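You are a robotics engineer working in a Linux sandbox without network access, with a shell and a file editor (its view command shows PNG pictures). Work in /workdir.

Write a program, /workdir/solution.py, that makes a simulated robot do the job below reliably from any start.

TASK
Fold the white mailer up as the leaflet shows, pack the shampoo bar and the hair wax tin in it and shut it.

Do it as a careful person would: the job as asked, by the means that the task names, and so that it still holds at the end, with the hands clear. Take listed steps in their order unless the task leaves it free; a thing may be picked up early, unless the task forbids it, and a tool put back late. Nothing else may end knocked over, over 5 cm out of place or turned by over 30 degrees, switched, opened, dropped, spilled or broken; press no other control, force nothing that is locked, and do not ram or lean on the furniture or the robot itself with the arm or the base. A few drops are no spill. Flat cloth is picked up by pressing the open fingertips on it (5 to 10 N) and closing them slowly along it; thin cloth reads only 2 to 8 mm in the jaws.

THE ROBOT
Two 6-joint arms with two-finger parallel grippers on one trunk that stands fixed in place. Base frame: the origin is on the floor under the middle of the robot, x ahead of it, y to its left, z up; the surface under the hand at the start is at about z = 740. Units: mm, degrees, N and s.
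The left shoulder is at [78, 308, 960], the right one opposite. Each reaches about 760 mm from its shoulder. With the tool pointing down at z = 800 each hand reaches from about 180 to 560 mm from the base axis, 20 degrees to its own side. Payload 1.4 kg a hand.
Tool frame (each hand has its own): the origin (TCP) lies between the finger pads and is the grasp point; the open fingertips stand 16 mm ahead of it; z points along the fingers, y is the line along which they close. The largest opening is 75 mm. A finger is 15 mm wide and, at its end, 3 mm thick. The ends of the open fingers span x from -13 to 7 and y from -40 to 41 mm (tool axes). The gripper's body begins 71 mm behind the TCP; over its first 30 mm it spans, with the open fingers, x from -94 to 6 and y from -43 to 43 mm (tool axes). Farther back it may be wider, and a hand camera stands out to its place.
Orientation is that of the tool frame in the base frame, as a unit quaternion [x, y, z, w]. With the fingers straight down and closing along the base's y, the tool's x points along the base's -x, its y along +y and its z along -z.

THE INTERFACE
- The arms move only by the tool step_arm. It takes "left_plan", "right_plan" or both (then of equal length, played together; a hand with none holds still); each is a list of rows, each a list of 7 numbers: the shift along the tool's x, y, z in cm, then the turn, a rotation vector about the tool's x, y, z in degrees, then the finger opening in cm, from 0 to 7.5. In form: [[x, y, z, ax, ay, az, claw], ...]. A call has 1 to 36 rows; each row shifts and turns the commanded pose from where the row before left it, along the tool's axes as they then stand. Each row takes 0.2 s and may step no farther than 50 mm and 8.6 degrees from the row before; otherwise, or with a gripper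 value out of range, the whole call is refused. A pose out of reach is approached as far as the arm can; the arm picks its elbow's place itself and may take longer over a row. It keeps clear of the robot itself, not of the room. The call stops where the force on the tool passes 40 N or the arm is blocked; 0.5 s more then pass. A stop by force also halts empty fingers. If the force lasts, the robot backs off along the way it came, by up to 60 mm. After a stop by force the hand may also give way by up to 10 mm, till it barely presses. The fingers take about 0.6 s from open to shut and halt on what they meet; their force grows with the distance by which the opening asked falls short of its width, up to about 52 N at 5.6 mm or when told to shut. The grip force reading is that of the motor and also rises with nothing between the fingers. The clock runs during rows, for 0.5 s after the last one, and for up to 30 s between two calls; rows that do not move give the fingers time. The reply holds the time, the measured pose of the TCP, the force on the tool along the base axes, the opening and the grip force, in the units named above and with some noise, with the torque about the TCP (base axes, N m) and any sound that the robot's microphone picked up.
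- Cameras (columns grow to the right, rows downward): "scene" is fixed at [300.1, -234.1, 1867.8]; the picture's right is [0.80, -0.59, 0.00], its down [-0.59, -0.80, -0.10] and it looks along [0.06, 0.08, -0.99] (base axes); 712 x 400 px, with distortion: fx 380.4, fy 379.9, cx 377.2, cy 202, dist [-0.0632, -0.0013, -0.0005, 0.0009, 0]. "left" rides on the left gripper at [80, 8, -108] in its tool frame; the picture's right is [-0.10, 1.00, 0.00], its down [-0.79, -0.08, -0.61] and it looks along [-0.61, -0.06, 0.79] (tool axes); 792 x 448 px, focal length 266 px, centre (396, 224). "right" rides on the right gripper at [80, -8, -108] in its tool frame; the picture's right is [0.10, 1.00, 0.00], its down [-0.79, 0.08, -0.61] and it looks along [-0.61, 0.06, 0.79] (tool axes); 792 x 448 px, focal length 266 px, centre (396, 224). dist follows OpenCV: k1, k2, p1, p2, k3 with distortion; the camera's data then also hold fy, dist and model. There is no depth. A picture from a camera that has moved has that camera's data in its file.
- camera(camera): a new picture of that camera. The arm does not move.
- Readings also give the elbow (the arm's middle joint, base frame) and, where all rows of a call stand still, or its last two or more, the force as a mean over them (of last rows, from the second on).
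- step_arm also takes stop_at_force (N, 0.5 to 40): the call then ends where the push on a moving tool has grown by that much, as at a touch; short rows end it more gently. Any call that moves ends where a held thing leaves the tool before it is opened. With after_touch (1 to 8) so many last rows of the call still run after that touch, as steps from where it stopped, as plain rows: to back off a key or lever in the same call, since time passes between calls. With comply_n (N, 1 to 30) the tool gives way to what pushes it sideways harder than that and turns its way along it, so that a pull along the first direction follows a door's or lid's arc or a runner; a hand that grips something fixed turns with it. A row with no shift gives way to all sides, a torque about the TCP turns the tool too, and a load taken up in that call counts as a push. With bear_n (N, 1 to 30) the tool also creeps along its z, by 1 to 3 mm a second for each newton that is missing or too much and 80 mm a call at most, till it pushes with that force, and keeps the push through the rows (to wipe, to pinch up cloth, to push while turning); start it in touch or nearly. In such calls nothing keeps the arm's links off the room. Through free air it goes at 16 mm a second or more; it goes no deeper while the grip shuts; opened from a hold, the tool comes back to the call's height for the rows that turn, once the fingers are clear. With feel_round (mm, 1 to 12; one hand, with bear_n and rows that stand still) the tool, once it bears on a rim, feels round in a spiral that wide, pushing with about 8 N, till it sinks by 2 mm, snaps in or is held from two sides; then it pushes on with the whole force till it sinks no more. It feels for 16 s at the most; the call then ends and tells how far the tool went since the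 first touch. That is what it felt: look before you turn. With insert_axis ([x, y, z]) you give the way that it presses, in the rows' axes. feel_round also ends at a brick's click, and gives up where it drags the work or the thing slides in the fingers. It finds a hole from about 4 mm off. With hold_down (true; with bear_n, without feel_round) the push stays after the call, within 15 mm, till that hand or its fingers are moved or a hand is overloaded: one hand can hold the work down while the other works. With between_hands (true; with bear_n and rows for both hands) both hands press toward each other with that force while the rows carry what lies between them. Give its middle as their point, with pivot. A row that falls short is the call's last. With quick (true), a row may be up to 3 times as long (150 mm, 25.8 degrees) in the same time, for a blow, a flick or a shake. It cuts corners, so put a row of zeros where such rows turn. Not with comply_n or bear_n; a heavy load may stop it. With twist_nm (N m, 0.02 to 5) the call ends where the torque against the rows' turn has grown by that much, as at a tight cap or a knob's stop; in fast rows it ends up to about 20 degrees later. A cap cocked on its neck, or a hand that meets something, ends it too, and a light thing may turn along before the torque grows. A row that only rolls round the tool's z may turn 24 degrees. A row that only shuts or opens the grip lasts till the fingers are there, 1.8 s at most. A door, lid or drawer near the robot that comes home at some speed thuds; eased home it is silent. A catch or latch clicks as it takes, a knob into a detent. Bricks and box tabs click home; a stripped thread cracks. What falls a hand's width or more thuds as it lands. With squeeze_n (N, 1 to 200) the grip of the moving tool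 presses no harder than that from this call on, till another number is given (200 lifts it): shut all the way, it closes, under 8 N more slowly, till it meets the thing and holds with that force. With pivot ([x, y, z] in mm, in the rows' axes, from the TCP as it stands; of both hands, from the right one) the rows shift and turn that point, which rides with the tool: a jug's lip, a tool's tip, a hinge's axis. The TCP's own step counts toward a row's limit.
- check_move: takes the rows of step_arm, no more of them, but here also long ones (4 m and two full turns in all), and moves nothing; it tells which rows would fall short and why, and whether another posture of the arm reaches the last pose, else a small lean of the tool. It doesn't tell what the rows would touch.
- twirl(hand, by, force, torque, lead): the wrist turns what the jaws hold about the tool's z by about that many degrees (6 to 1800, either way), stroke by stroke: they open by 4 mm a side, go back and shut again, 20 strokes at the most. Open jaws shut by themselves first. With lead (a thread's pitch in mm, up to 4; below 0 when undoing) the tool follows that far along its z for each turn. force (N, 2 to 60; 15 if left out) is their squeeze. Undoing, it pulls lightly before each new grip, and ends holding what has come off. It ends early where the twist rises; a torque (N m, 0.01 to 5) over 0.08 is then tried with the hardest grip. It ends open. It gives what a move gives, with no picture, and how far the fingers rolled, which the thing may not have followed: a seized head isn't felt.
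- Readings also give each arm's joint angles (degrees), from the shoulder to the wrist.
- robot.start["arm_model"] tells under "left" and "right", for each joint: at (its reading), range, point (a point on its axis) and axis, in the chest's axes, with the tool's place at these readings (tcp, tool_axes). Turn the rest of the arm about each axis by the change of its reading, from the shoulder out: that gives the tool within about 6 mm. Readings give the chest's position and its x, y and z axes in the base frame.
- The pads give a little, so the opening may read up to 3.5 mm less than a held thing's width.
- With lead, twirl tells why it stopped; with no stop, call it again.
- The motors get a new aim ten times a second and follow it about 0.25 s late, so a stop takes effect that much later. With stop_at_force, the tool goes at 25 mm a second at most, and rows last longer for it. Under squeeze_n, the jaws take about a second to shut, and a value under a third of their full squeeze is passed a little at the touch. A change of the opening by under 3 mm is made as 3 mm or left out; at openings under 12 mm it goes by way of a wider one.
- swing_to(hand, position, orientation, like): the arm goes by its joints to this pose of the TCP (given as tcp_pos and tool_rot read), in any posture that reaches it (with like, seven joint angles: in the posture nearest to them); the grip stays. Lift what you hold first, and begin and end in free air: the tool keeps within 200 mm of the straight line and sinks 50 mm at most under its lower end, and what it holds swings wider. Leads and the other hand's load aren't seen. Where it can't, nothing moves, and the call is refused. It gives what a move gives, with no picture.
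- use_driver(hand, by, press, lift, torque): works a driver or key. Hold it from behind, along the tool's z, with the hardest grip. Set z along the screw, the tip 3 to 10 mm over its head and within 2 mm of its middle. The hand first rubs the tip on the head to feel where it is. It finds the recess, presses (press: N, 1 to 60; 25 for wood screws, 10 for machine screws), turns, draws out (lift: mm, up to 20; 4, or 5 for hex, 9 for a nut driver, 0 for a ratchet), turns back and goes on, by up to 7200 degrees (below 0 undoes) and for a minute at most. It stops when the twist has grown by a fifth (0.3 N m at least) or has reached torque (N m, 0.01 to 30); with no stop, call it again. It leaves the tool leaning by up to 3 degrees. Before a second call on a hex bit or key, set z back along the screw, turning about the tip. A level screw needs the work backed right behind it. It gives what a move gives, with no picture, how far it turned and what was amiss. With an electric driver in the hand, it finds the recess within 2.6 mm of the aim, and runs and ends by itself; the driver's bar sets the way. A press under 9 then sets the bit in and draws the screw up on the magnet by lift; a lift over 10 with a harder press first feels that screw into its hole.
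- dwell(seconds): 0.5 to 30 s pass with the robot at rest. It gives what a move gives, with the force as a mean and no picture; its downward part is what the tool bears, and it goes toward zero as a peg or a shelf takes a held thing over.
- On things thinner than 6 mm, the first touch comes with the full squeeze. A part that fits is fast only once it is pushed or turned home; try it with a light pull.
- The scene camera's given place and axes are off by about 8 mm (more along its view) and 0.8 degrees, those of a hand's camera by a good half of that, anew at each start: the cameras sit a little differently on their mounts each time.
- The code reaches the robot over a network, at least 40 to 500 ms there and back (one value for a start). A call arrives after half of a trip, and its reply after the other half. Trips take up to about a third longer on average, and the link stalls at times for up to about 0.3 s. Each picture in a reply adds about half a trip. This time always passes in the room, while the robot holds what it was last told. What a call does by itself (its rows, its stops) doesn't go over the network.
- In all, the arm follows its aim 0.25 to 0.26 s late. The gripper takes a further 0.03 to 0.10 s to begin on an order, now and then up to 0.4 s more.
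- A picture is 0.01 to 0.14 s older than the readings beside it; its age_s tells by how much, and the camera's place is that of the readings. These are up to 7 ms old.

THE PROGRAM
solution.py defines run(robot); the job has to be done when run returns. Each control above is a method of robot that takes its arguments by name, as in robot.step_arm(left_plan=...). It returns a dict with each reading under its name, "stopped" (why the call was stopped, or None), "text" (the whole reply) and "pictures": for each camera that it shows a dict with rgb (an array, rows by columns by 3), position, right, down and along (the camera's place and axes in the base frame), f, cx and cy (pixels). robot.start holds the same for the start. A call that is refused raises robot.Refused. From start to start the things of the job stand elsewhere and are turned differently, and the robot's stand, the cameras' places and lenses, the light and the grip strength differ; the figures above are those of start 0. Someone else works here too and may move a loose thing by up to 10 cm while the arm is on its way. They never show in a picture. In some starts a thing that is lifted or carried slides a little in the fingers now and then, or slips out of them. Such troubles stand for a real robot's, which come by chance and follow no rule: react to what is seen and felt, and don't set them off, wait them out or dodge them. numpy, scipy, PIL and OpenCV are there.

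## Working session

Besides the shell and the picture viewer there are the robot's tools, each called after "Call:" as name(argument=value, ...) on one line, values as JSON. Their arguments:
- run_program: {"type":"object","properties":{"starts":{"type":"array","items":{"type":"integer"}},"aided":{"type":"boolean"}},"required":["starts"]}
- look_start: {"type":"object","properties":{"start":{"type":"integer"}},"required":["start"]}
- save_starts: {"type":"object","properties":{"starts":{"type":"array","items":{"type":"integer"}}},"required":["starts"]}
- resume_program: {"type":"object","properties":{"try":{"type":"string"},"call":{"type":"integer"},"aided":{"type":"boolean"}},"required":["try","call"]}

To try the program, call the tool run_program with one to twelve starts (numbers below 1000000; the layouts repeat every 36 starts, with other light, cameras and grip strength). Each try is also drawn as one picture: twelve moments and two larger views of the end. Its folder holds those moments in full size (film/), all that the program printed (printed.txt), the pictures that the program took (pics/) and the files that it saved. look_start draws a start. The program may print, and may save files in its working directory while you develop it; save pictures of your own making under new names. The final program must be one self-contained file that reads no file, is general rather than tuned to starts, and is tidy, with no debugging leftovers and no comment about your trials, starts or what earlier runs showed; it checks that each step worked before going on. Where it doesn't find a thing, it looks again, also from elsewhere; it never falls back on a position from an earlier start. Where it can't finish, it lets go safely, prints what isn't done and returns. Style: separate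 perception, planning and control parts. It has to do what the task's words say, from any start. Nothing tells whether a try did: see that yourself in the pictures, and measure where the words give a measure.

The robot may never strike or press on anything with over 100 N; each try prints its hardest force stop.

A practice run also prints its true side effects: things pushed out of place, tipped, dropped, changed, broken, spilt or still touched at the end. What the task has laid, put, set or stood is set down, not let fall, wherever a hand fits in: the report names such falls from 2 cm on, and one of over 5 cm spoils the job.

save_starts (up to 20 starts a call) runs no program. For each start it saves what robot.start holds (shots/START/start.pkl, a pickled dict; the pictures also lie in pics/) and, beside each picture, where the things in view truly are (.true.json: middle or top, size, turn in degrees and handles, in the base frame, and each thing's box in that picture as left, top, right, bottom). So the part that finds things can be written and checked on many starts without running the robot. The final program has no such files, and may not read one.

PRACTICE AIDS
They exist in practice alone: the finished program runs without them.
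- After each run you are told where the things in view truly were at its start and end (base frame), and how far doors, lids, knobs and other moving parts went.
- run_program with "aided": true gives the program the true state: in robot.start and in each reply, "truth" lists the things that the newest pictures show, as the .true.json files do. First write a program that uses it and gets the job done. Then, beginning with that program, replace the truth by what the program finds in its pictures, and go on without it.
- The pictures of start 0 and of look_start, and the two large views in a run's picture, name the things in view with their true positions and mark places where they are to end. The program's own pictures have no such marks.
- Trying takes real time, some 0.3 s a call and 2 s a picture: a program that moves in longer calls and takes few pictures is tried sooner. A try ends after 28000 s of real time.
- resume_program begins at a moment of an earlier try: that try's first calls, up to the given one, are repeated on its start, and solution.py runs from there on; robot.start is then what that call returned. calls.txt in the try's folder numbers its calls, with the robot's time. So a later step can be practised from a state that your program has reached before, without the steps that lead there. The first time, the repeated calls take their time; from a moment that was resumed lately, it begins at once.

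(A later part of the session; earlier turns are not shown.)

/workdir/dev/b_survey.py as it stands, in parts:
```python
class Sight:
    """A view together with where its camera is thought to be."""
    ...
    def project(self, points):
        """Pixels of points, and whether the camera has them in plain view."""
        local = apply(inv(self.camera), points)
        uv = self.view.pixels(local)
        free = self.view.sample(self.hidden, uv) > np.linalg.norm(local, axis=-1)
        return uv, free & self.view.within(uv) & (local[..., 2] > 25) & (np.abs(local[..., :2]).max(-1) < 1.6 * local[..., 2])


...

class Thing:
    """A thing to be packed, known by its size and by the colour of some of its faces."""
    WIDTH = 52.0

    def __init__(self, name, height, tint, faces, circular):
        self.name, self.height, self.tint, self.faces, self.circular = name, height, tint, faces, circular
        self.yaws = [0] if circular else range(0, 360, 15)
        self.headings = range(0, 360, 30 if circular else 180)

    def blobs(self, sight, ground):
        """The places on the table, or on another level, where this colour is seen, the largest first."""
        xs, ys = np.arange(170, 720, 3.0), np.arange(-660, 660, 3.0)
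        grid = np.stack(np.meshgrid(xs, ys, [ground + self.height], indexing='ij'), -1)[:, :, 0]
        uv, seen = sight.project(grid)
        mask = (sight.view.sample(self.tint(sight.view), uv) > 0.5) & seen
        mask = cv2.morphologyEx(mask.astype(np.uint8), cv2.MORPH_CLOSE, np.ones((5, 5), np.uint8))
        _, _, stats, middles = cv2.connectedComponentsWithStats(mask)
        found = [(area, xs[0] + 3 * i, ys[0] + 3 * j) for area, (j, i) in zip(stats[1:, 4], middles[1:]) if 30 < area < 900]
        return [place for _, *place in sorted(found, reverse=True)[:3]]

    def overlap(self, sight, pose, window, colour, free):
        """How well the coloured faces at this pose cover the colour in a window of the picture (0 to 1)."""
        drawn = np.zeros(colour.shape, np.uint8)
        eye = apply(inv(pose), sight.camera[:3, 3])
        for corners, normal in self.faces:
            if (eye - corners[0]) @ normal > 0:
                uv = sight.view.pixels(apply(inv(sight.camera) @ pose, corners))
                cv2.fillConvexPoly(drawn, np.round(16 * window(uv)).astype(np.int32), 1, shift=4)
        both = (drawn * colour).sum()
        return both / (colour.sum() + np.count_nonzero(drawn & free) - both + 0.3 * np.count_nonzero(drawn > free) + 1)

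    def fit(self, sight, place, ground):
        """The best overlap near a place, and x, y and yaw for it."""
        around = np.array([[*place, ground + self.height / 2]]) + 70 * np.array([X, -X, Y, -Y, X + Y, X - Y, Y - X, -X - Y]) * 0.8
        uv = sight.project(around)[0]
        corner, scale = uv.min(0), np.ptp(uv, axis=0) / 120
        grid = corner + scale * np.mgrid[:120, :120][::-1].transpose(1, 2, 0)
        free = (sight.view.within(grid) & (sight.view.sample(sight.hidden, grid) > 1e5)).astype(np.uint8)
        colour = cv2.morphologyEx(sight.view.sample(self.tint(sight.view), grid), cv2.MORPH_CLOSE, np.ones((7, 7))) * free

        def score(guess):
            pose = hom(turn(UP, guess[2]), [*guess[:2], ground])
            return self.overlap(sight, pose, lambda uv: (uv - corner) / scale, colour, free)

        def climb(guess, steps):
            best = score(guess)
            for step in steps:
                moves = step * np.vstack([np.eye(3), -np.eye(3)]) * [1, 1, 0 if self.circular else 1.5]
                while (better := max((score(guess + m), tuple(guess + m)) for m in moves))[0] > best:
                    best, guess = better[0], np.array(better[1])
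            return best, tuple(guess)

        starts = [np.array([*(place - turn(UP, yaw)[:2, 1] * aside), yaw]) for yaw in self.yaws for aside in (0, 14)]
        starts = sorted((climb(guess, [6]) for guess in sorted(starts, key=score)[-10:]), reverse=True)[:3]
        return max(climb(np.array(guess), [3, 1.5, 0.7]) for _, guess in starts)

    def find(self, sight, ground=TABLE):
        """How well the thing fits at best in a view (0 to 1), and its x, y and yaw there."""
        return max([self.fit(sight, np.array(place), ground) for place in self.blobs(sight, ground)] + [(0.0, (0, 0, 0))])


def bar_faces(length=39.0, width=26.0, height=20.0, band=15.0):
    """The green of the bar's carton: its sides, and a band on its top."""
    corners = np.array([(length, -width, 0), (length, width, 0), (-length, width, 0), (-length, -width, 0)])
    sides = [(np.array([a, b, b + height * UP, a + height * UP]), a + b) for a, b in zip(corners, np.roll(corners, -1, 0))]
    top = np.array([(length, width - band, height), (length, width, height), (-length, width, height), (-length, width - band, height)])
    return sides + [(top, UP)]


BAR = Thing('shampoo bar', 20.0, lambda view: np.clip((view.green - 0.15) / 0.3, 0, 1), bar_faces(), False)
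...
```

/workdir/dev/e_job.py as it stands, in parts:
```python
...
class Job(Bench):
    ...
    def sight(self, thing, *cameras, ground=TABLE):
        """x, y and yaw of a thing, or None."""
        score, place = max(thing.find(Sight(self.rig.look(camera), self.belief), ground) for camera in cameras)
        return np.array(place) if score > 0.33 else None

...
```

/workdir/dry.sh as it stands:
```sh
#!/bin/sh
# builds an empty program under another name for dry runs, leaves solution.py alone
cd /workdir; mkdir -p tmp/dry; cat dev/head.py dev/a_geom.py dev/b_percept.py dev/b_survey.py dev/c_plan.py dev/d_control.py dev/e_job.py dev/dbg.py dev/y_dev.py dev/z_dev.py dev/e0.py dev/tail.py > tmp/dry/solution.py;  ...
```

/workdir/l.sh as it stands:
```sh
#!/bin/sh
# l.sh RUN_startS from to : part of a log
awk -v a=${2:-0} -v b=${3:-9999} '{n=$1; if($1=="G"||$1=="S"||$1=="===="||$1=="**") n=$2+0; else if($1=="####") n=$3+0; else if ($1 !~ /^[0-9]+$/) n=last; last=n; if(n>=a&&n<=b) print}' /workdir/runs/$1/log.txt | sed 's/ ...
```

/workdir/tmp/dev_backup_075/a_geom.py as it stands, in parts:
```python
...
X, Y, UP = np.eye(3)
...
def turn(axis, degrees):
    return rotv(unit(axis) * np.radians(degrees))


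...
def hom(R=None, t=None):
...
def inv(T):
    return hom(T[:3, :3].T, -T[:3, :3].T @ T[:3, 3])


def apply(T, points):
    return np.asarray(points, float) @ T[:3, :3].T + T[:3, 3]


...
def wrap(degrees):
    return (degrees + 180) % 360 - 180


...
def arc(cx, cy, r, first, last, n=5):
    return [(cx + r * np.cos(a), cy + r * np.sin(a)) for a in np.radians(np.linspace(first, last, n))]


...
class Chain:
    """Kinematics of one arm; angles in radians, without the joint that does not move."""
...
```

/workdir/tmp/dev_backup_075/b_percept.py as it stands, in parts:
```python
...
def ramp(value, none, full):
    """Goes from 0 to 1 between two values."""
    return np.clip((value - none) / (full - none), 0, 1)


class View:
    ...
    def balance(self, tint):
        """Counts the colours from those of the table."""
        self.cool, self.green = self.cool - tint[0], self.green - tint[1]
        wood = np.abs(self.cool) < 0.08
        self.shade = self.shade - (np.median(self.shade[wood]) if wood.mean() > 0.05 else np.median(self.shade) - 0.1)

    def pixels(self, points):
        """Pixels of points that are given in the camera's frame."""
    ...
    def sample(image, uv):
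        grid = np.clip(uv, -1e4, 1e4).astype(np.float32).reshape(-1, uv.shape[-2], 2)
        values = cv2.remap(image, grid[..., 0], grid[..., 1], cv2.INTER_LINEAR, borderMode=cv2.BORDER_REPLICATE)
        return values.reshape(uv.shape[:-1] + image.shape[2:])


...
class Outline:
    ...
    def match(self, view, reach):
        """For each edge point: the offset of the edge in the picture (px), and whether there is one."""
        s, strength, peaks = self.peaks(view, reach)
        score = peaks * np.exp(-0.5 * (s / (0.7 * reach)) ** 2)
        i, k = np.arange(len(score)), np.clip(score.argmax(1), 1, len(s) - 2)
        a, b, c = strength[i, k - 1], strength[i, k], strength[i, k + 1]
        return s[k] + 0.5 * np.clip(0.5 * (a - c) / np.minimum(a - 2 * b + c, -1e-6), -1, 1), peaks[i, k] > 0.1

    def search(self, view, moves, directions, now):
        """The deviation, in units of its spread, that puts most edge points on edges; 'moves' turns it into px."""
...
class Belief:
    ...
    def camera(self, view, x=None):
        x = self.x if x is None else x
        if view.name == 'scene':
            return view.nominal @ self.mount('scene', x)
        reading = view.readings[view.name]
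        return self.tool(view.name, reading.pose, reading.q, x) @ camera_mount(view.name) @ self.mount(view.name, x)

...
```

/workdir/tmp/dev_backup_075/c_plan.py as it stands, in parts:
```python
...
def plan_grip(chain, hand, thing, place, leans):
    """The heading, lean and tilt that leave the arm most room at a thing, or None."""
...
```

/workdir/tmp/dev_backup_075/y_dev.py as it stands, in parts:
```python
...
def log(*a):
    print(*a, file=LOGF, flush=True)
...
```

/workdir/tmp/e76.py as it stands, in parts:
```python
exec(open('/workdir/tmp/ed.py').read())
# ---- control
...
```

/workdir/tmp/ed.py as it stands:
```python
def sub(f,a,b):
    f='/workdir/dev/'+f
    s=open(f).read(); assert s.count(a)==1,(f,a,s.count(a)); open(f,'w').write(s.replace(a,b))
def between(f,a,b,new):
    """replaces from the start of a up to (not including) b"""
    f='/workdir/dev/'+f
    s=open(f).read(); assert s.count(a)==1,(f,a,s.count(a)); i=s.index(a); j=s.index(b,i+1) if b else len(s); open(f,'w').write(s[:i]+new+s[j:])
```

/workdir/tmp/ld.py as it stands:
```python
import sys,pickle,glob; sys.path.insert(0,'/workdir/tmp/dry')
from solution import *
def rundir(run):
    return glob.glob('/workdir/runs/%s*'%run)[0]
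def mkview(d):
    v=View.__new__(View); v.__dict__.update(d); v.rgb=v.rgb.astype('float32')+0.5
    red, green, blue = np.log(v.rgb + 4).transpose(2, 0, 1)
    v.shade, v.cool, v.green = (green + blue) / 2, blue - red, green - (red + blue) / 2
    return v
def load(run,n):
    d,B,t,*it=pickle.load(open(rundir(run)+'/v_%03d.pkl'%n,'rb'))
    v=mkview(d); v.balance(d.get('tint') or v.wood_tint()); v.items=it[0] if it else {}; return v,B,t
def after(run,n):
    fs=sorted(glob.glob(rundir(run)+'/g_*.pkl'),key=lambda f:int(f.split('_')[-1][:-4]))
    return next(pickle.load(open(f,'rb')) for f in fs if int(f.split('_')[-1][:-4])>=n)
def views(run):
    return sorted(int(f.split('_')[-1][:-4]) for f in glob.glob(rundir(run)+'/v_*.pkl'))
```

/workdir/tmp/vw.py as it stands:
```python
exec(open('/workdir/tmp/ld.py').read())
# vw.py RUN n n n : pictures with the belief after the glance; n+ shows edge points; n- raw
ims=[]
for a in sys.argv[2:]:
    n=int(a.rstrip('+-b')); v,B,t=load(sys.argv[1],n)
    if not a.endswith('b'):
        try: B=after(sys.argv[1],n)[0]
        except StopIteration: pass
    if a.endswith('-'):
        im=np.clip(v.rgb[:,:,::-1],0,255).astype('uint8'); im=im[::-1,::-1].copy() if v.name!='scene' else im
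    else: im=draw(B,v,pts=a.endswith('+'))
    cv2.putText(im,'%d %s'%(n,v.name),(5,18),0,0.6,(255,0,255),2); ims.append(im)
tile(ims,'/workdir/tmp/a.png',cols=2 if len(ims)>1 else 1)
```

```bash
cd /workdir && n=$(grep "==== .* fold the left wall" runs/077_start15/log.txt | awk '{print $2}'); ./l.sh 077_start15 $n 345 | grep -v withdraw | cut -c1-190
```

```text
==== 191 t330 fold the left wall
192 t335 take_front:1702 r[63 -62 70] d[0 -1 2] F[0 1 1] w30
  G 193-193 take_front:1702 r 0.89/133 0.1s B[395 3 -90] err[-15.3 -5.6 -0.8] 
194 t336 take_front:1702 r[63 -60 69] d[0 0 1] F[-1 1 -1] w30
195 t337 take_front:1703 r[43 -56 32] d[-1 0 -1] F[2 -1 1] w30
196 t339 take_front:1704 r[43 -54 31] d[-1 1 -2] F[0 -1 0] w3 | front=82
197 t343 take_front:1705 r[48 -57 25] d[4 -6 -8] F[-2 2 18] w3 | box[408 7 742 -89 0] front=90
  G 198-199 fold_side:1814 ls 0.93/459 0.2s B[394 2 -89] err[-14.0 -5.0 -0.4] 
200 t348 fold_ear:1716 l[-123 73 12] d[2 1 0] F[0 -7 3] w26
  G 201-201 fold_ear:1716 l 0.81/152 0.1s B[394 2 -89] err[-14.4 -5.1 -0.5] 
202 t349 fold_ear:1716 l[-125 73 11] d[0 1 -1] F[0 -6 3] w0
203 t350 fold_ear:1717 l[-107 72 9] d[-2 0 2] F[-1 1 2] w0
204 t351 fold_ear:1717 l[-106 71 7] d[-1 -1 0] F[0 1 1] w0
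205 t354 fold_ear:1718 l[-93 30 13] d[-1 2 -2] F[-1 4 -2] w0 | beL=65 back=84
206 t357 bend:1348 l[-56 40 12] d[-1 0 -1] F[-2 -3 2] w0 | beL=163 back=70
208 t367 fold_ear:1721 l[-77 26 16] d[1 1 1] F[1 -1 -5] w0 | beL=103
209 t369 fold_ear:1723 l[-137 28 26] d[1 2 0] F[1 0 -1] w0 | beL=97
  G 210-211 fold_ear:1724 ls 0.83/440 0.2s B[394 2 -89] err[-14.4 -4.7 -0.5] 
212 t374 fold_ear:1716 l[-128 -70 21] d[-2 -1 -1] F[-1 -1 2] w0
  G 213-213 fold_ear:1716 l 0.88/156 0.1s B[393 1 -89] err[-14.9 -5.7 -0.3] 
214 t376 fold_ear:1716 l[-128 -69 21] d[-1 0 -1] F[-1 0 1] w0
215 t377 fold_ear:1717 l[-107 -71 17] d[0 -2 0] F[-2 -2 2] w0 | feL=-1
216 t380 fold_ear:1718 l[-91 -23 19] d[1 4 1] F[-3 -6 2] w0 | feL=83
217 t383 bend:1348 l[-55 -40 18] d[0 -2 0] F[0 5 -1] w0 | feL=163
219 t393 fold_ear:1721 l[-79 -23 18] d[-1 1 0] F[0 -2 0] w0 | feL=112
220 t395 fold_ear:1723 l[-139 -25 26] d[-1 -1 -2] F[-1 0 1] w0 | feL=98
  G 221-222 fold_ear:1724 ls 0.94/334 0.2s B[393 1 -89] err[-14.7 -5.7 -0.5] feL=93/98
223 t400 line_up_ears:1743 l[-71 13 16] d[1 1 3] F[-2 -2 2] w50
224 t401 line_up_ears:1743 l[-73 12 12] d[-1 0 -1] F[-1 -1 0] w50
225 t405 line_up_ears:1744 l[-80 13 13] d[0 1 0] F[0 1 -1] w3 | feL=91 beL=91
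226 t407 release:1343 l[-80 12 12] d[0 0 -1] F[-1 0 0] w30
227 t409 release:1344 l[-81 -16 87] d[-1 0 -1] F[0 0 -2] w30
  G 228-229 line_up_ears:1747 ls 0.94/335 0.2s B[394 2 -90] err[-14.1 -5.5 -0.6] 
230 t416 nudge_back:1735 l[-101 68 99] d[-1 0 2] F[0 -9 2] w1 | back=86
231 t418 nudge_back:1736 l[-170 43 98] d[0 1 1] F[-1 3 0] w1
  G 232-233 nudge_back:1737 ls 0.92/405 0.2s B[394 1 -90] err[-13.5 -5.5 -0.5] 
234 t421 raise_side:1757 l[-239 -17 28] d[-1 -2 0] F[1 1 1] w1
  G 235-235 raise_side:1757 l 0.90/232 0.1s B[394 1 -89] err[-14.5 -5.7 -0.3] 
236 t422 raise_side:1757 l[-239 -15 26] d[-1 0 -2] F[-1 2 -2] w1
237 t426 raise_side:1758 r[49 -51 38] d[2 0 0] F[-3 4 1] w3 | box[407 5 755 -89 7] outerR=4 topR=3
238 t428 get_under:1583 l[-225 -15 8] d[-1 0 1] F[-1 0 1] w1
239 t429 get_under:1583 l[-225 -14 8] d[-1 1 1] F[0 -3 1] w1
240 t430 get_under:1583 l[-224 -14 8] d[0 1 0] F[-2 1 0] w1
241 t431 get_under:1583 l[-224 -14 7] d[0 1 0] F[-1 1 0] w1
242 t433 get_under:1584 l[-194 -14 2] d[-1 1 1] F[-3 2 0] w1
243 t437 raise_side:1760 r[49 -60 26] d[8 -8 -7] F[1 1 19] w3 | box[405 2 742 -89 0] innerL=3 topL=3 outerR=1 outerL=5
  G 244-244 raise_side:1762 l 0.87/238 0.1s B[390 -4 -90] err[-15.5 -6.2 -0.7] 
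245 t443 raise_side:1763 l[-77 -15 112] d[3 0 1] F[-1 2 -1] w1 | innerL=6 topL=7 outerL=90
246 t447 roll_over:1787 l[-66 0 60] d[2 0 1] F[-7 -1 7] w62 | topL=47 innerL=13
247 t452 roll_over:1788 l[-71 1 32] d[3 1 1] F[-6 1 -2] w20 | topL=98 innerL=62
248 t455 roll_over:1791 l[-76 2 34] d[-1 2 1] F[-1 3 -3] w13 | topL=76 innerL=95
249 t458 roll_over:1791 l[-79 3 35] d[-1 3 2] F[4 4 -1] w10 | innerL=114 topL=66
250 t459 roll_over:1796 l[-79 2 33] d[1 2 1] F[-3 -1 2] w9 | innerL=109 topL=71
251 t462 roll_over:1797 l[-79 -2 29] d[1 -2 -3] F[-1 -1 13] w9
252 t465 roll_over:1796 l[-79 2 33] d[1 2 1] F[-1 0 1] w9
253 t469 roll_over:1797 l[-80 -6 25] d[0 -6 -7] F[-1 -1 23] w9
254 t474 release:1343 l[-80 2 32] d[0 2 0] F[-1 -1 1] w30 | innerL=106
255 t476 release:1344 l[-80 -35 123] d[0 1 -3] F[0 1 -2] w30
256 t478 press_wall:1807 l[-81 10 74] d[-1 2 2] F[-1 -2 1] w0
  G 257-257 press_wall:1807 l 0.87/159 0.1s B[390 -5 -90] err[-14.8 -6.5 0.0] topL=81/70 innerL=98/106
258 t480 press_wall:1807 l[-79 7 71] d[0 -1 -1] F[-2 -1 0] w0
259 t481 press_wall:1807 l[-80 10 73] d[-1 2 1] F[2 2 -3] w0
260 t482 press_wall:1807 l[-79 7 73] d[0 -1 1] F[0 1 -1] w0
261 t484 press_wall:1808 l[-79 1 62] d[0 -7 -2] F[-2 1 16] w0
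262 t488 let_go:1337 l[-79 6 76] d[1 -2 0] F[-1 1 -1] w0
263 t489 let_go:1338 l[-109 -28 117] d[1 -1 1] F[1 2 -1] w0
264 t494 release:1343 r[40 -50 31] d[5 -2 -2] F[1 0 0] w30 | front=85 innerL=63 topL=52 outerL=52 beL=88
265 t496 release:1344 r[58 -48 112] d[1 0 -1] F[1 -1 -2] w30
266 t499 fold_side:1829 l[-346 -60 178] d[-1 0 -2] F[1 -2 0] w75 r[334 -61 179] d[-1 -1 -1] F[-1 -1 -1] w75
  G 267-269 fold_side:1830 slr 0.76/717 2.7s B[392 -3 -90] err[-14.3 -5.3 -1.0] topL=79/52 innerL=97/63
#### TROUBLE 269 Trouble('the left wall is not locked')
  G 278-280 attempt:1967 slr 0.88/489 5.3s B[392 -3 -90] err[-14.1 -5.1 -0.9] topL=68/52 innerL=100/63 feL=0/90 beL=31/88
281 t521 take_front:1702 r[62 -60 69] d[-1 -3 1] F[2 -1 1] w30
  G 282-282 take_front:1702 r 0.66/93 0.1s B[391 -3 -90] err[-15.3 -5.2 -1.0] feL=0/90 innerL=100/63
283 t522 take_front:1702 r[62 -57 69] d[-1 1 1] F[-1 1 1] w30
284 t524 take_front:1703 r[45 -53 33] d[1 1 0] F[2 -1 1] w30
285 t525 take_front:1704 r[43 -52 32] d[-1 2 -1] F[0 1 1] w3 | box[407 3 742 -89 0]
286 t529 take_front:1705 r[46 -54 27] d[2 -2 -6] F[-1 -2 22] w3 | front=90
  G 287-288 fold_side:1814 ls 0.85/384 0.2s B[391 -4 -90] err[-14.7 -7.7 -0.5] feL=1/90 innerL=101/63 beL=31/88
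289 t533 fold_ear:1716 l[-133 51 18] d[-1 0 3] F[1 -4 2] w27
  G 290-290 fold_ear:1716 l 0.63/164 0.1s B[392 -4 -90] err[-14.0 -8.2 -0.7] topL=67/52 beL=31/88 innerL=101/63 feL=1/90
291 t535 fold_ear:1716 l[-132 52 16] d[0 1 0] F[0 0 1] w0
292 t536 fold_ear:1717 l[-111 50 8] d[1 -1 -2] F[-1 1 2] w0
293 t537 fold_ear:1717 l[-112 52 9] d[0 1 -2] F[0 3 -2] w0
294 t538 fold_ear:1717 l[-112 51 11] d[0 0 0] F[0 2 -2] w0
295 t540 fold_ear:1718 l[-93 25 12] d[-1 -2 -1] F[-1 5 -5] w0 | outerL=62
296 t543 bend:1348 l[-77 41 3] d[-21 2 -9] F[-8 -8 2] w0 | box[411 -5 742 -93 0] outerL=67
297 t544 bend:1356 l[-74 49 4] d[-18 11 -8] F[-6 -2 2] w0 | box[412 -7 742 -94 0]
299 t554 fold_ear:1721 l[-82 32 11] d[-4 7 -2] F[1 -1 -4] w0 | box[409 -5 744 -92 2] outerL=60 front=93 back=83
300 t556 fold_ear:1723 l[-138 24 21] d[0 0 -2] F[1 2 2] w0 | box[409 -5 742 -92 0] front=90 outerL=52
  G 301-302 fold_ear:1724 ls 0.78/372 2.0s B[395 -10 -92] err[-14.2 -5.0 -0.3] topL=66/52 innerL=102/63 beL=80/89 feL=1/90
303 t563 fold_ear:1716 l[-132 -65 20] d[-3 0 -2] F[-1 0 1] w0
  G 304-305 fold_ear:1716 l 0.84/250 0.3s B[395 -11 -92] err[-14.2 -6.1 -0.1] feR=0/-5 topL=65/52 feL=0/90 innerL=102/63 beL=80/89
306 t565 fold_ear:1716 l[-129 -67 21] d[-1 -2 -2] F[-2 4 -2] w0
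307 t566 fold_ear:1717 l[-108 -69 19] d[0 -3 1] F[-4 -1 1] w0 | outerL=66
308 t567 fold_ear:1717 l[-108 -69 17] d[0 -4 -1] F[-2 -1 2] w0
309 t568 fold_ear:1717 l[-108 -67 17] d[0 -2 0] F[0 0 2] w0
310 t571 fold_ear:1718 l[-90 -52 20] d[3 -26 3] F[-3 -13 5] w0 | box[412 -7 741 -94 0] outerL=90
311 t574 bend:1348 l[-88 -50 20] d[-32 -13 2] F[-12 4 7] w0 | feL=114 beL=97
312 t575 bend:1356 l[-84 -54 20] d[-28 -17 3] F[-11 4 6] w0 | box[411 -11 741 -93 0]
314 t585 fold_ear:1721 l[-85 -21 13] d[-7 2 -4] F[-1 2 0] w0 | feL=98
315 t587 fold_ear:1723 l[-138 -21 28] d[0 2 1] F[0 0 -1] w0 | outerL=52
  G 316-317 fold_ear:1724 ls 0.91/229 0.2s B[396 -17 -93] err[-14.9 -5.7 0.4] topL=65/52 feR=0/-5 innerL=102/62 feL=92/98 beL=80/96
318 t592 line_up_ears:1743 l[-81 29 26] d[-9 17 13] F[0 2 4] w50 | box[415 -14 742 -95 0] beL=92 innerL=83 outerL=16 topL=79 lid=6
319 t593 line_up_ears:1743 l[-74 21 20] d[-2 9 7] F[-1 0 3] w50 | innerL=92 topL=83
320 t594 line_up_ears:1743 l[-74 20 17] d[-2 8 4] F[-1 0 3] w50
321 t596 line_up_ears:1743 l[-70 15 15] d[2 3 2] F[0 2 1] w50 | innerL=96 outerL=18
322 t600 line_up_ears:1744 l[-77 10 14] d[3 -2 1] F[0 1 0] w5 | feL=94 outerL=28
323 t601 release:1343 l[-77 10 14] d[3 -2 1] F[0 0 2] w30 | innerL=99 outerL=24
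324 t603 release:1344 l[-82 -20 83] d[-2 -5 -6] F[0 0 -2] w30 | box[413 -13 742 -93 0] innerL=95 topL=79
  G 325-326 line_up_ears:1747 ls 0.81/303 0.2s B[399 -18 -94] err[-14.0 -4.6 -0.7] feL=91/95 innerL=100/95 topL=64/79 outerL=51/24
327 t610 nudge_back:1735 l[-100 65 99] d[0 -2 2] F[0 -8 0] w0 | beL=95 back=86
328 t612 nudge_back:1736 l[-170 42 95] d[0 1 -2] F[-1 4 0] w0
  G 329-330 nudge_back:1737 ls 0.78/395 0.2s B[400 -19 -93] err[-13.5 -5.5 -0.5] topL=64/78 innerL=100/95 outerL=51/24 beL=92/95
331 t614 raise_side:1757 l[-237 -14 28] d[1 1 0] F[0 1 1] w0
  G 332-332 raise_side:1757 l 0.70/219 0.1s B[398 -18 -93] err[-14.5 -5.0 -0.1] topL=64/78 outerL=52/24 innerL=100/95
333 t616 raise_side:1757 l[-238 -15 27] d[0 0 -1] F[-1 2 -1] w0
334 t620 raise_side:1758 r[45 -54 37] d[8 4 -3] F[-2 1 3] w3 | box[407 -9 751 -90 6] outerR=4
335 t621 get_under:1583 l[-225 -16 8] d[-1 -1 1] F[-2 1 2] w0
336 t622 get_under:1583 l[-223 -16 7] d[0 -1 0] F[0 -3 1] w0
337 t623 get_under:1583 l[-225 -15 7] d[-1 0 0] F[-2 1 -1] w0
338 t626 get_under:1584 l[-195 -14 2] d[-2 1 1] F[-2 2 -2] w0
339 t630 raise_side:1760 r[37 -61 27] d[5 -3 -6] F[0 0 20] w3 | box[406 -2 742 -90 0] outerR=1
  G 340-340 raise_side:1762 l 0.66/182 0.1s B[398 -13 -91] err[-8.1 -11.0 -0.6] topL=66/77 outerL=-0/24 innerL=4/95 feL=93/96
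341 t636 raise_side:1763 l[-78 -16 114] d[3 -1 2] F[0 1 0] w0
342 t639 roll_over:1787 l[-60 -14 50] d[8 -14 -8] F[1 0 4] w62 | feL=103
343 t644 roll_over:1788 l[-42 1 41] d[33 1 9] F[-6 -5 1] w20 | feL=98 innerL=63 back=82 outerL=29 topL=55
344 t648 roll_over:1791 l[-55 3 41] d[20 3 8] F[4 2 -1] w0
345 t649 roll_over:1796 l[-78 1 31] d[2 1 -1] F[-5 -5 2] w0 | beL=92
```

```bash
cd /workdir && cat > tmp/r1.py <<'EOF'
exec(open('/workdir/tmp/ld.py').read())
start=pickle.load(open('/workdir/shots/26/start.pkl','rb')); c=Chain(start,'left')
print(np.degrees(c.limits).T)
xs=[190,210,230,250,280,320,400,500,560,600,640,680,720]
print('    ',' '.join('%6d'%x for x in xs))
for y in (0,80,150,220,290,360,430,500,570):
    row=[]
    for x in xs:
        row.append(''.join('#' if plan_grip(c,'left',BAR,np.array([x,y,yaw]),(-25,0,24,42)) else '.' for yaw in range(0,180,30)))
    print('%4d'%y,' '.join(row),flush=True)
EOF
time ./dry.sh tmp/r1.py
```

```text
[[-148.  -88.   22.  -88.    2. -118.]
 [ 173.  118.  175.   88.  178.  118.]]
        190    210    230    250    280    320    400    500    560    600    640    680    720
   0 ..#... ..#... ..##.# #####. ###### ###### ###### ###### ##.### ##.### #...## ...... ......
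  80 ..#... ..#.#. ..#### ###### ###### ###### ###### ###### ###### ##.### ##..## #....# ......
 150 ..#... ..#.#. ..#### ###### ###### ###### ###### ###### ###### ###### ##..## ##..## ......
 220 ...... ..#.#. ..#### ###### ###### ###### ###### ###### ###### ###### ###.## ##..## #....#
 290 ...... ....#. ..#### ###### ###### ###### ###### ###### ###### ###### ###.## ###.## ##...#
 360 ...... ....#. ..#### ###### ###### ###### ###### ###### ###### ###### ###.## ###..# ##....
 430 ...... ....#. ..#### ###### ###### ###### ###### ###### ###### ###### ###..# ###..# ......
 500 ....#. ....#. ..#### ###### ###### ###### ###### ###### ###### ####.# ###..# ###... ......
 570 ....#. ....#. ...### ##.### #.#### ###### ###### ###### ####.# ####.# ###... ...... ......
real	3m2.512s
user	2m27.185s
sys	0m0.564s
```

```bash
cd /workdir && ./dry.sh tmp/vw.py 077_start18 29- 31- 47- 51-
```

```text
(no output)
```

View /workdir/tmp/a.png

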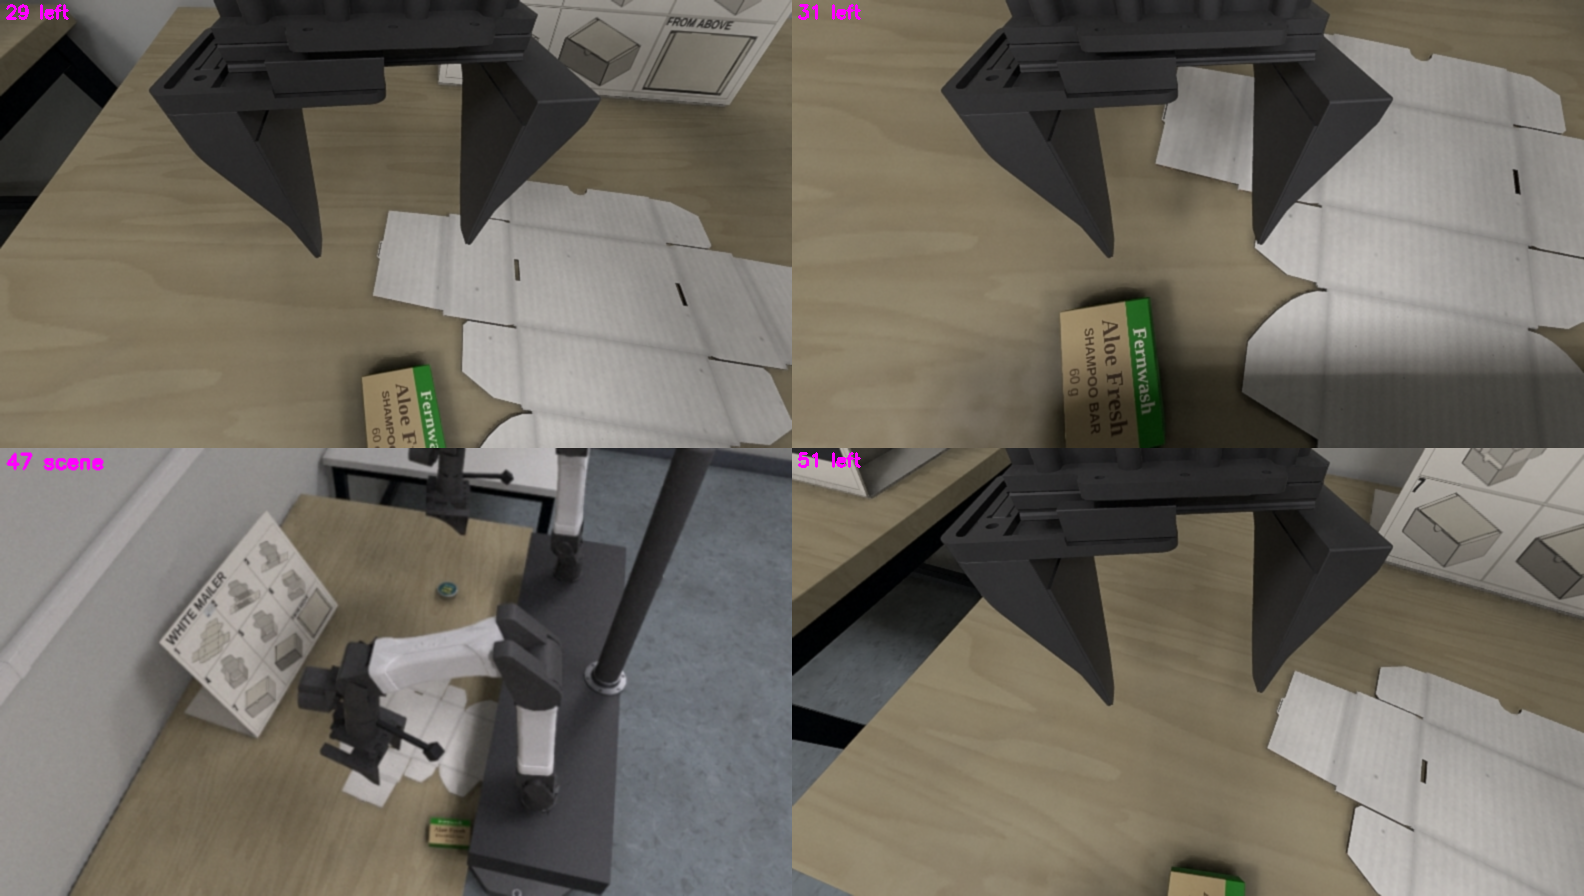

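```bash
cd /workdir && cat > tmp/sl.py <<'EOF'
import re,sys,glob,numpy as np
for D in sorted(glob.glob('/workdir/runs/%s_*'%sys.argv[1])):
    off=np.zeros(2); out=[]
    for l in open(D+'/log.txt'):
        m=re.search(r'err\[(\S+) (\S+) ',l)
        if m: off=np.array([float(m[1]),float(m[2])])
        m=re.match(r'\s+S (\d+) (\w+):\d+ (\w+) (\w+) (None|\[.*?\]) true (\[.*?\]|None)',l)
        if m:
            if m[5]=='None' or m[6]=='None': out.append('%s:%s:%s:%s'%(m[1],m[2][:3],m[3][0],'None' if m[5]=='None' else 'notruth')); continue
            a=np.array(m[5][1:-1].split(),float); t=np.array(m[6][1:-1].split(),float)
            e=a[:2]-t[:2]-off; y=(a[2]-t[3]+180)%360-180 if m[3]=='bar' else 0
            if np.abs(e).max()>float(sys.argv[2]) or abs(y)>8 or m[2] in ('fetch','pack'): out.append('%s:%s:%s(%.0f,%.0f,%.0f)'%(m[1],m[2][:3],m[3][0],*e,y))
    print(D.split('/')[-1],' '.join(out))
EOF
python3 tmp/sl.py 077 4.5; for s in 26 0 1 13 5 29; do grep -E "pack:.*(bar|tin)\[" runs/077_start$s/log.txt | sed 's/.*| //' | tr '\n' ' '; echo; done
```

```text
077_start0 19:loc:b(-3,-9,1) 27:loc:b(-3,-7,-2) 320:fet:b(-2,1,2) 331:pac:b(-1,2,2) 352:fet:t(7,1,0) 363:pac:t(0,1,0)
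077_start1 350:fet:b(2,-0,1) 361:pac:b(-3,1,1) 382:fet:t(2,1,0) 393:pac:t(1,0,0)
077_start13 19:loc:b(-1,-13,2) 27:loc:b(-1,-13,2) 302:loc:b(-2,-12,-7) 306:loc:b(2,-5,-4) 319:fet:b(1,-3,-3) 330:pac:b(-1,0,0) 351:fet:t(2,2,0) 362:pac:t(0,0,0)
077_start15 
077_start18 31:pic:b(4,-40,-179) 51:pic:b:None 68:pic:b:None
077_start26 49:pic:t(-6,1,0) 331:fet:b(2,-2,-2) 342:pac:b(0,-38,-179) 354:pic:t(-7,2,0) 363:fet:t(-5,1,0) 374:pac:t(1,0,0)
077_start29 29:pic:b(-2,0,179) 349:fet:b(1,0,2) 360:pac:b(-1,1,-3) 372:pic:t(-8,2,0) 381:fet:t(-1,1,0) 392:pac:t(0,1,0)
077_start5 380:loc:b(-6,-14,-10) 384:loc:b(-6,-9,-7) 388:pic:b(-6,1,0) 399:fet:b(-2,-2,-2) 410:pac:b(-1,1,-2) 431:fet:t(-1,3,0) 442:pac:t(-0,-0,0)
bar[409 -37 832 179 13] bar[414 -35 758 179 13] bar[414 -36 753 179 0] tin[416 31 830 22 14] tin[423 28 758 22 14] bar[415 -40 753 -179 0] tin[423 28 752 23 0] 
bar[412 -34 830 1 13] box[420 -2 741 -89 0] bar[417 -30 759 1 13] bar[417 -32 753 1 0] tin[414 33 832 5 14] tin[420 31 757 5 14] bar[418 -35 753 2 0] tin[420 31 752 5 0] 
bar[402 -40 832 -1 14] bar[407 -36 759 -1 14] bar[407 -38 753 -1 0] tin[406 31 830 14 14] tin[411 28 757 14 14] tin[411 29 752 15 0] 
bar[410 -28 829 178 14] bar[415 -24 759 178 14] bar[415 -26 753 178 0] tin[410 40 831 154 13] tin[415 36 757 154 13] bar[416 -29 753 179 0] tin[415 37 752 154 0] 
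bar[418 -29 830 179 13] box[425 3 741 -91 0] bar[423 -25 758 179 13] bar[423 -27 753 179 0] tin[421 39 828 154 14] tin[427 34 757 154 14] box[425 1 741 -90 0] bar[424 -30 753 179 0] tin[427 34 752 154 0] bar[424 -31 753 -179 0] 
bar[409 -33 830 0 14] bar[415 -31 759 0 14] bar[415 -33 753 1 0] tin[413 36 832 -102 14] tin[418 32 757 -103 14] tin[417 33 752 -102 0] bar[415 -35 753 1 0] 
```

```bash
cd /workdir && cat > tmp/k1.py <<'EOF'
exec(open('/workdir/tmp/ld.py').read())
import re
for D in sorted(glob.glob('/workdir/runs/077_*'))+sorted(glob.glob('/workdir/runs/074_*')):
    run=D.split('/')[-1]; out=[]
    if not os.path.exists(D+'/log.txt'): continue
    for l in open(D+'/log.txt'):
        m=re.match(r'\s+S (\d+) (\w+):\d+ bar (\w+) \[(.*?)\] true \[(.*?)\]',l)
        if not m: continue
        a=np.array(m[4].split(),float); t=np.array(m[5].split(),float)
        if abs(wrap(a[2]-t[3]))>8: continue
        for n in range(int(m[1])-len(m[3])+1,int(m[1])+1):
            d,B,*_=pickle.load(open(D+'/v_%03d.pkl'%n,'rb')); v=mkview(d); v.balance(d['tint'])
            s=Sight(v,B); g=np.stack(np.meshgrid(np.arange(-33,34,3.),np.arange(-21,6,3.),[20.],indexing='ij'),-1)[:,:,0]
            P=apply(hom(turn(UP,a[2]),[*a[:2],t[2]-10]),g); uv,seen=s.project(P)
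            P2=apply(hom(turn(UP,a[2]),[*a[:2],t[2]-10]),g+[0,62,0]); uv2,seen2=s.project(P2)
            if seen.mean()>0.6 and seen2.mean()>0.5: out.append('%s %+.2f/%+.2f %+.2f/%+.2f'%(v.name[0],np.median(v.sample(v.cool,uv)[seen]),np.median(v.sample(v.cool,uv2)[seen2]),np.median(v.sample(v.shade,uv)[seen]),np.median(v.sample(v.shade,uv2)[seen2])))
    print(run,' | '.join(out[::max(1,len(out)//7)]))
EOF
./dry.sh tmp/k1.py
```

```text
077_start0 s -0.13/+0.01 -0.23/-0.24 | s -0.14/+0.00 -0.23/-0.22 | l -0.14/-0.00 +0.06/-0.09 | s -0.15/-0.00 -0.15/-0.15 | s -0.15/+0.00 -0.14/-0.14 | l -0.13/-0.01 +0.14/-0.03 | l -0.10/+0.02 -0.63/+0.03 | l -0.13/+0.23 -0.26/-1.11
077_start1 s -0.13/+0.00 +0.03/-0.04 | l -0.14/-0.00 -0.00/-0.42 | s -0.13/+0.00 +0.03/-0.05 | l -0.14/-0.01 +0.00/-0.43 | l -0.15/-0.01 +0.00/-0.21 | l -0.16/+0.00 -0.14/-0.09 | l -0.14/-0.01 +0.02/-0.03 | l -0.14/-0.00 +0.01/-0.03 | l -0.13/-0.01 +0.08/-0.10 | l -0.15/-0.00 -0.25/-0.19 | l -0.11/+0.02 -0.64/+0.08 | s -0.12/+0.26 -0.20/+0.33 | l -0.15/+0.24 -0.22/-0.26
077_start13 l -0.14/-0.02 +0.01/-0.09 | r -0.12/+0.00 -0.00/-0.17 | l -0.14/-0.02 -0.01/-0.08 | r -0.13/+0.00 +0.00/-0.17 | l -0.13/-0.01 +0.11/-0.07 | l -0.15/-0.02 -0.02/-0.18 | r -0.14/+0.08 -0.11/-1.20 | r -0.14/+0.08 -0.12/-1.21 | l -0.14/-0.00 +0.08/-0.04 | l -0.15/-0.00 -0.14/-0.09 | l -0.11/+0.02 -0.56/-0.28
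077_start15 s -0.14/+0.00 -0.03/+0.03 | l -0.14/+0.00 +0.06/-0.14 | r -0.12/+0.01 +0.02/+0.07 | s -0.13/+0.00 -0.02/+0.03 | l -0.14/+0.01 +0.06/-0.13 | r -0.12/+0.01 +0.04/+0.08 | l -0.14/+0.00 +0.10/+0.02 | l -0.15/-0.00 -0.06/+0.05
077_start18 s -0.11/+0.20 +0.13/+0.45 | l -0.10/+0.25 +0.19/+0.42 | s -0.12/+0.19 +0.12/+0.40 | l -0.10/+0.03 +0.13/+0.10 | s -0.16/-0.01 -0.27/-0.22 | s -0.16/-0.01 -0.26/-0.20
077_start26 l -0.13/+0.01 +0.07/-0.02 | l -0.13/+0.01 +0.07/-0.02 | l -0.12/+0.01 +0.10/+0.02 | l -0.13/+0.03 +0.02/+0.16 | r -0.14/+0.13 -0.08/-1.15 | l -0.13/-0.01 +0.09/-0.04 | l -0.15/-0.01 -0.22/-0.12 | l -0.12/-0.00 -0.57/-0.33
077_start29 s -0.13/-0.01 +0.06/+0.00 | l -0.15/-0.03 -0.02/-0.08 | s -0.12/-0.01 +0.06/+0.01 | l -0.15/-0.02 -0.01/-0.05 | l -0.14/-0.04 +0.10/-0.23 | l -0.14/-0.01 +0.02/-0.01 | l -0.14/-0.01 +0.01/-0.01 | l -0.12/-0.01 +0.08/-0.08 | l -0.16/-0.02 -0.31/-0.15 | l -0.12/+0.02 -0.64/+0.09 | s -0.10/+0.25 -0.17/+0.30 | l -0.14/+0.23 -0.22/-0.39
077_start5 l -0.09/+0.02 +0.27/+0.13 | l -0.08/+0.04 +0.28/+0.16 | s -0.11/+0.01 +0.09/-0.79 | l -0.09/+0.02 +0.12/+0.09 | s -0.11/+0.04 +0.05/-0.87 | l -0.11/+0.01 +0.08/+0.07 | l -0.14/-0.02 +0.01/-0.13 | l -0.15/-0.01 -0.18/-0.10
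074_start26 
```

```bash
cd /workdir && cat > tmp/e78.py <<'EOF'
exec(open('/workdir/tmp/ed.py').read())
between('b_survey.py','class Thing:','    def blobs(','''class Thing:
    """A thing to be packed, known by its size and by its coats: a colour and the faces that have it."""
    WIDTH = 52.0

    def __init__(self, name, length, height, coats):
        self.name, self.length, self.height, self.coats = name, length, height, coats
        self.circular = length == self.WIDTH
        self.yaws = [0] if self.circular else range(0, 360, 15)
        self.headings = range(0, 360, 30 if self.circular else 180)

''')
sub('b_survey.py','''"""The places on the table, or on another level, where this colour is seen, the largest first."""''','''"""The places on the table, or on another level, where the first coat's colour is seen, the largest first."""''')
sub('b_survey.py','''sight.view.sample(self.tint(sight.view), uv) > 0.5''','''sight.view.sample(self.coats[0][0](sight.view), uv) > 0.5''')
between('b_survey.py','    def overlap(','    def fit(','''    def overlap(self, sight, pose, window, colours, free):
        """How well the coats at this pose cover their colours in a window of the picture (0 to 1)."""
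        eye, to_camera = apply(inv(pose), sight.camera[:3, 3]), inv(sight.camera) @ pose
        both, either = 0.0, 1.0
        for (_, faces), colour in zip(self.coats, colours):
            drawn = np.zeros(colour.shape, np.uint8)
            for corners, normal in faces:
                if (eye - corners[0]) @ normal > 0:
                    uv = window(sight.view.pixels(apply(to_camera, corners)))
                    cv2.fillConvexPoly(drawn, np.round(16 * uv).astype(np.int32), 1, shift=4)
            shared = (drawn * colour).sum()
            both += shared
            either += colour.sum() + np.count_nonzero(drawn & free) - shared + 0.3 * np.count_nonzero(drawn > free)
        return both / either

''')
sub('b_survey.py','''        colour = cv2.morphologyEx(sight.view.sample(self.tint(sight.view), grid), cv2.MORPH_CLOSE, np.ones((7, 7))) * free
''','''        colours = [cv2.morphologyEx(sight.view.sample(tint(sight.view), grid), cv2.MORPH_CLOSE, np.ones((7, 7))) * free
                   for tint, _ in self.coats]
''')
sub('b_survey.py','(uv - corner) / scale, colour, free)','(uv - corner) / scale, colours, free)')
between('b_survey.py','def bar_faces(',None,'''def bar_coats(length=39.0, width=26.0, height=20.0, band=15.0):
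    """The bar's carton is green on its sides and in a band on its top; the rest of the top is brown."""
    corners = np.array([(length, -width, 0), (length, width, 0), (-length, width, 0), (-length, -width, 0)])
    sides = [(np.array([a, b, b + height * UP, a + height * UP]), a + b) for a, b in zip(corners, np.roll(corners, -1, 0))]

    def top(first, last):
        return np.array([(length, first, height), (length, last, height), (-length, last, height), (-length, first, height)]), UP

    return [(lambda view: ramp(view.green, 0.15, 0.45), [*sides, top(width - band, width)]),
            (lambda view: ramp(view.cool, -0.05, -0.1) * ramp(view.green, 0.15, 0.08), [top(-width, width - band)])]


def tin_coats(radius=23.5, height=18.0):
    """The tin has a blue label on its lid."""
    label = np.array([(x, y, height) for x, y in arc(0, 0, radius, 0, 340, 18)])
    return [(lambda view: ramp(view.cool, 0.25, 0.45) * ramp(view.green, -0.03, 0.03), [(label, UP)])]


BAR = Thing('shampoo bar', 78.0, 20.0, bar_coats())
TIN = Thing('hair wax tin', 52.0, 18.0, tin_coats())
''')
EOF
python3 tmp/e78.py; cat > tmp/k2.py <<'EOF'
exec(open('/workdir/tmp/ld.py').read())
import re
thing={'bar':BAR,'tin':TIN}[sys.argv[1]]
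for D in sorted(glob.glob('/workdir/runs/%s*'%sys.argv[2])):
    run=D.split('/')[-1]; out=[]; off=np.zeros(2); seen=set()
    for l in open(D+'/log.txt'):
        m=re.search(r'err\[(\S+) (\S+) ',l)
        if m: off=np.array([float(m[1]),float(m[2])])
        m=re.match(r'\s+S (\d+) (\w+):\d+ %s (\w+) (.*?) true \[(.*?)\]'%sys.argv[1],l)
        if not m: continue
        t=np.array(m[5].split(),float)
        key=(m[2],m[3],*t.round(-1))
        if key in seen and m[3]=='slr': continue
        seen.add(key); s=''
        for n in range(int(m[1])-len(m[3])+1,int(m[1])+1):
            d,B,*_=pickle.load(open(D+'/v_%03d.pkl'%n,'rb')); v=mkview(d); v.balance(d['tint'])
            sc,p=thing.find(Sight(v,B),{'fetch':761,'pack':743}.get(m[2],740))
            e=np.array(p[:2])-t[:2]-off
            if sc>0.1: s+=' %s%.2f(%.0f,%.0f,%.0f)'%(v.name[0],sc,*e,wrap(p[2]-t[3]) if thing is BAR else 0)
        out.append('%s%s:%s'%(m[2][:2],m[1],s))
    print(run,' | '.join(out),flush=True)
EOF
./dry.sh tmp/k2.py bar 077
```

```text
077_start0 lo19: s0.70(1,-3,-0) l0.39(-0,0,-1) r0.75(-4,-9,-0) | pi29: l0.89(1,0,-1) | pi31: l0.90(0,3,1) | lo302: s0.66(3,-5,0) l0.86(0,-0,0) r0.72(-3,-8,-2) | pi308: l0.87(-1,2,-0) | pi310: l0.90(-3,1,-1) | fe320: l0.86(-1,-1,-0) | pa331: s0.55(-3,-0,1) l0.73(-4,3,-1) r0.24(-0,-1,-0)
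077_start1 lo19: s0.74(-1,-0,1) l0.81(-3,3,1) r0.38(1,-11,159) | pi29: l0.86(-0,1,-0) | pi31: l0.85(1,2,0) | lo331: s0.64(2,-2,1) l0.87(-0,2,0) r0.62(-6,-14,167) | pi337: l0.85(-0,2,1) | pi339: l0.91(-1,0,1) | fe350: l0.77(2,0,2) | pa361: s0.67(-2,-2,-1) l0.73(-3,0,2) r0.13(0,-2,-2)
077_start13 lo19: l0.81(1,2,-1) r0.81(-2,-18,1) | pi29: l0.86(0,1,-2) | pi31: l0.88(-1,0,-0) | lo302: s0.48(3,-2,-4) l0.88(1,-0,0) r0.83(-1,-11,-1) | pi308: l0.90(-1,-2,0) | pi310: l0.89(-2,-1,0) | fe319: l0.84(0,-1,-0) | pa330: l0.71(-3,1,1)
077_start15 lo19: s0.68(2,-3,1) l0.85(-0,-0,-3) r0.83(3,-4,0) | pi29: l0.91(1,-2,-1) | pi31: l0.91(2,-2,-1)
077_start18 lo19: s0.63(-3,-3,1) l0.72(-0,1,0) | pi29: l0.70(2,0,-1) | pi31: l0.70(-1,-3,0) | lo49: s0.73(0,-2,-0) | pi51: | pi68:
077_start26 lo19: s0.56(1,-2,0) l0.88(-0,1,-1) r0.79(-7,-17,-4) | pi29: l0.91(-1,3,-1) | pi31: l0.91(-2,2,-1) | lo311: l0.89(0,1,-0) r0.77(-2,-4,-5) | pi317: l0.90(1,2,0) | pi319: l0.92(1,1,-0) | fe331: l0.86(3,-3,-3) | pa342: s0.74(-3,-0,1) l0.71(-3,2,-0)
077_start29 lo19: s0.68(1,-4,0) l0.71(-2,1,0) | pi29: l0.82(-3,0,0) | pi31: l0.86(1,0,-1) | lo332: l0.85(2,-1,-1) r0.67(17,8,77) | pi338: l0.85(0,0,-1) | pi340: l0.90(-2,-1,-1) | fe349: l0.83(2,0,1) | pa360: s0.62(-2,1,-0) l0.73(-3,3,-2) r0.22(-2,-1,-1)
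077_start5 lo19: s0.60(-2,-2,0) l0.78(-1,1,0) | pi29: l0.78(1,-1,0) | pi31: l0.79(2,-2,-1) | lo52: s0.66(-1,-2,-3) l0.83(-0,-1,-1) | pi54: l0.86(0,-3,0) | pi56: l0.91(1,-4,0) | lo78: s0.74(-2,-0,-2) l0.89(-0,-1,-0) | pi80: l0.90(-1,-0,-0) | pi82: l0.91(-1,-1,0) | lo380: l0.87(-2,1,1) r0.77(-8,-13,-4) | pi386: l0.89(-4,0,-0) | pi388: l0.91(-7,-1,-0) | fe399: l0.81(-3,-4,-3) | pa410: l0.72(-3,2,-0)
```

```bash
cd /workdir && ./dry.sh tmp/k2.py tin 077
```

```text
077_start0 lo23: l0.26(85,1067,0) r0.89(-2,-1,0) | pi341: r0.91(-1,1,0) | pi343: r0.80(-2,1,0) | fe352: r0.77(6,1,0) | pa363: s0.55(-0,-1,0) l0.38(1,-6,0) r0.64(-0,-0,0)
077_start1 lo23: s0.65(0,1,0) l0.36(72,-424,0) r0.50(-2,1,0) | pi47: r0.69(-2,0,0) | pi49: r0.79(-2,1,0) | lo365: l0.38(127,-195,0) r0.59(2,3,0) | pi371: r0.79(0,1,0) | pi373: r0.74(-1,2,0) | fe382: r0.72(2,-0,0) | pa393: s0.63(1,-0,0) l0.33(230,-682,0) r0.58(-0,0,0)
077_start13 lo23: s0.60(-0,2,0) l0.39(206,-205,0) r0.76(-1,-0,0) | pi340: r0.86(-2,1,0) | pi342: r0.92(-4,2,0) | fe351: r0.76(2,1,0) | pa362: s0.29(175,577,0) l0.38(2,-5,0) r0.62(0,1,0)
077_start15 lo23: s0.61(-3,2,0) l0.22(240,-241,0) r0.74(-2,-1,0) | pi47: r0.77(-3,-1,0) | pi49: r0.85(-1,-1,0)
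077_start18 lo23: s0.52(4,4,0) l0.41(1,10,0) r0.81(1,-2,0)
077_start26 lo23: l0.33(238,-253,0) r0.89(-1,-0,0) | pi47: r0.78(-3,1,0) | pi49: r0.93(-6,1,0) | lo346: l0.46(-5,5,0) r0.66(-0,3,0) | pi352: r0.86(-2,1,0) | pi354: r0.87(-7,1,0) | fe363: r0.80(-5,1,0) | pa374: s0.66(0,1,0) l0.45(0,-3,0) r0.65(-1,0,0)
077_start29 lo23: s0.60(0,1,0) l0.38(-9,19,0) r0.65(-2,1,0) | pi47: r0.77(-2,-2,0) | pi49: r0.98(1,2,0) | pi51: r0.97(-3,1,0) | pi53: r0.96(-4,0,0) | lo364: s0.32(-1,3,0) l0.36(-7,6,0) r0.62(-3,3,0) | pi370: r0.82(-4,1,0) | pi372: r0.87(-8,2,0) | fe381: r0.69(-1,1,0) | pa392: s0.61(1,1,0) l0.43(2,-4,0) r0.70(0,1,0)
077_start5 lo23: s0.61(3,1,0) l0.48(-10,17,0) r0.83(-1,1,0) | pi99: r0.83(2,3,0) | pi101: r0.96(1,1,0) | lo414: s0.61(3,1,0) l0.36(-3,8,0) r0.75(3,2,0) | pi420: r0.83(2,1,0) | pi422: r0.93(-2,1,0) | fe431: r0.84(-1,2,0) | pa442: s0.31(276,-686,0) l0.36(-1,-6,0) r0.66(-1,0,0)
```

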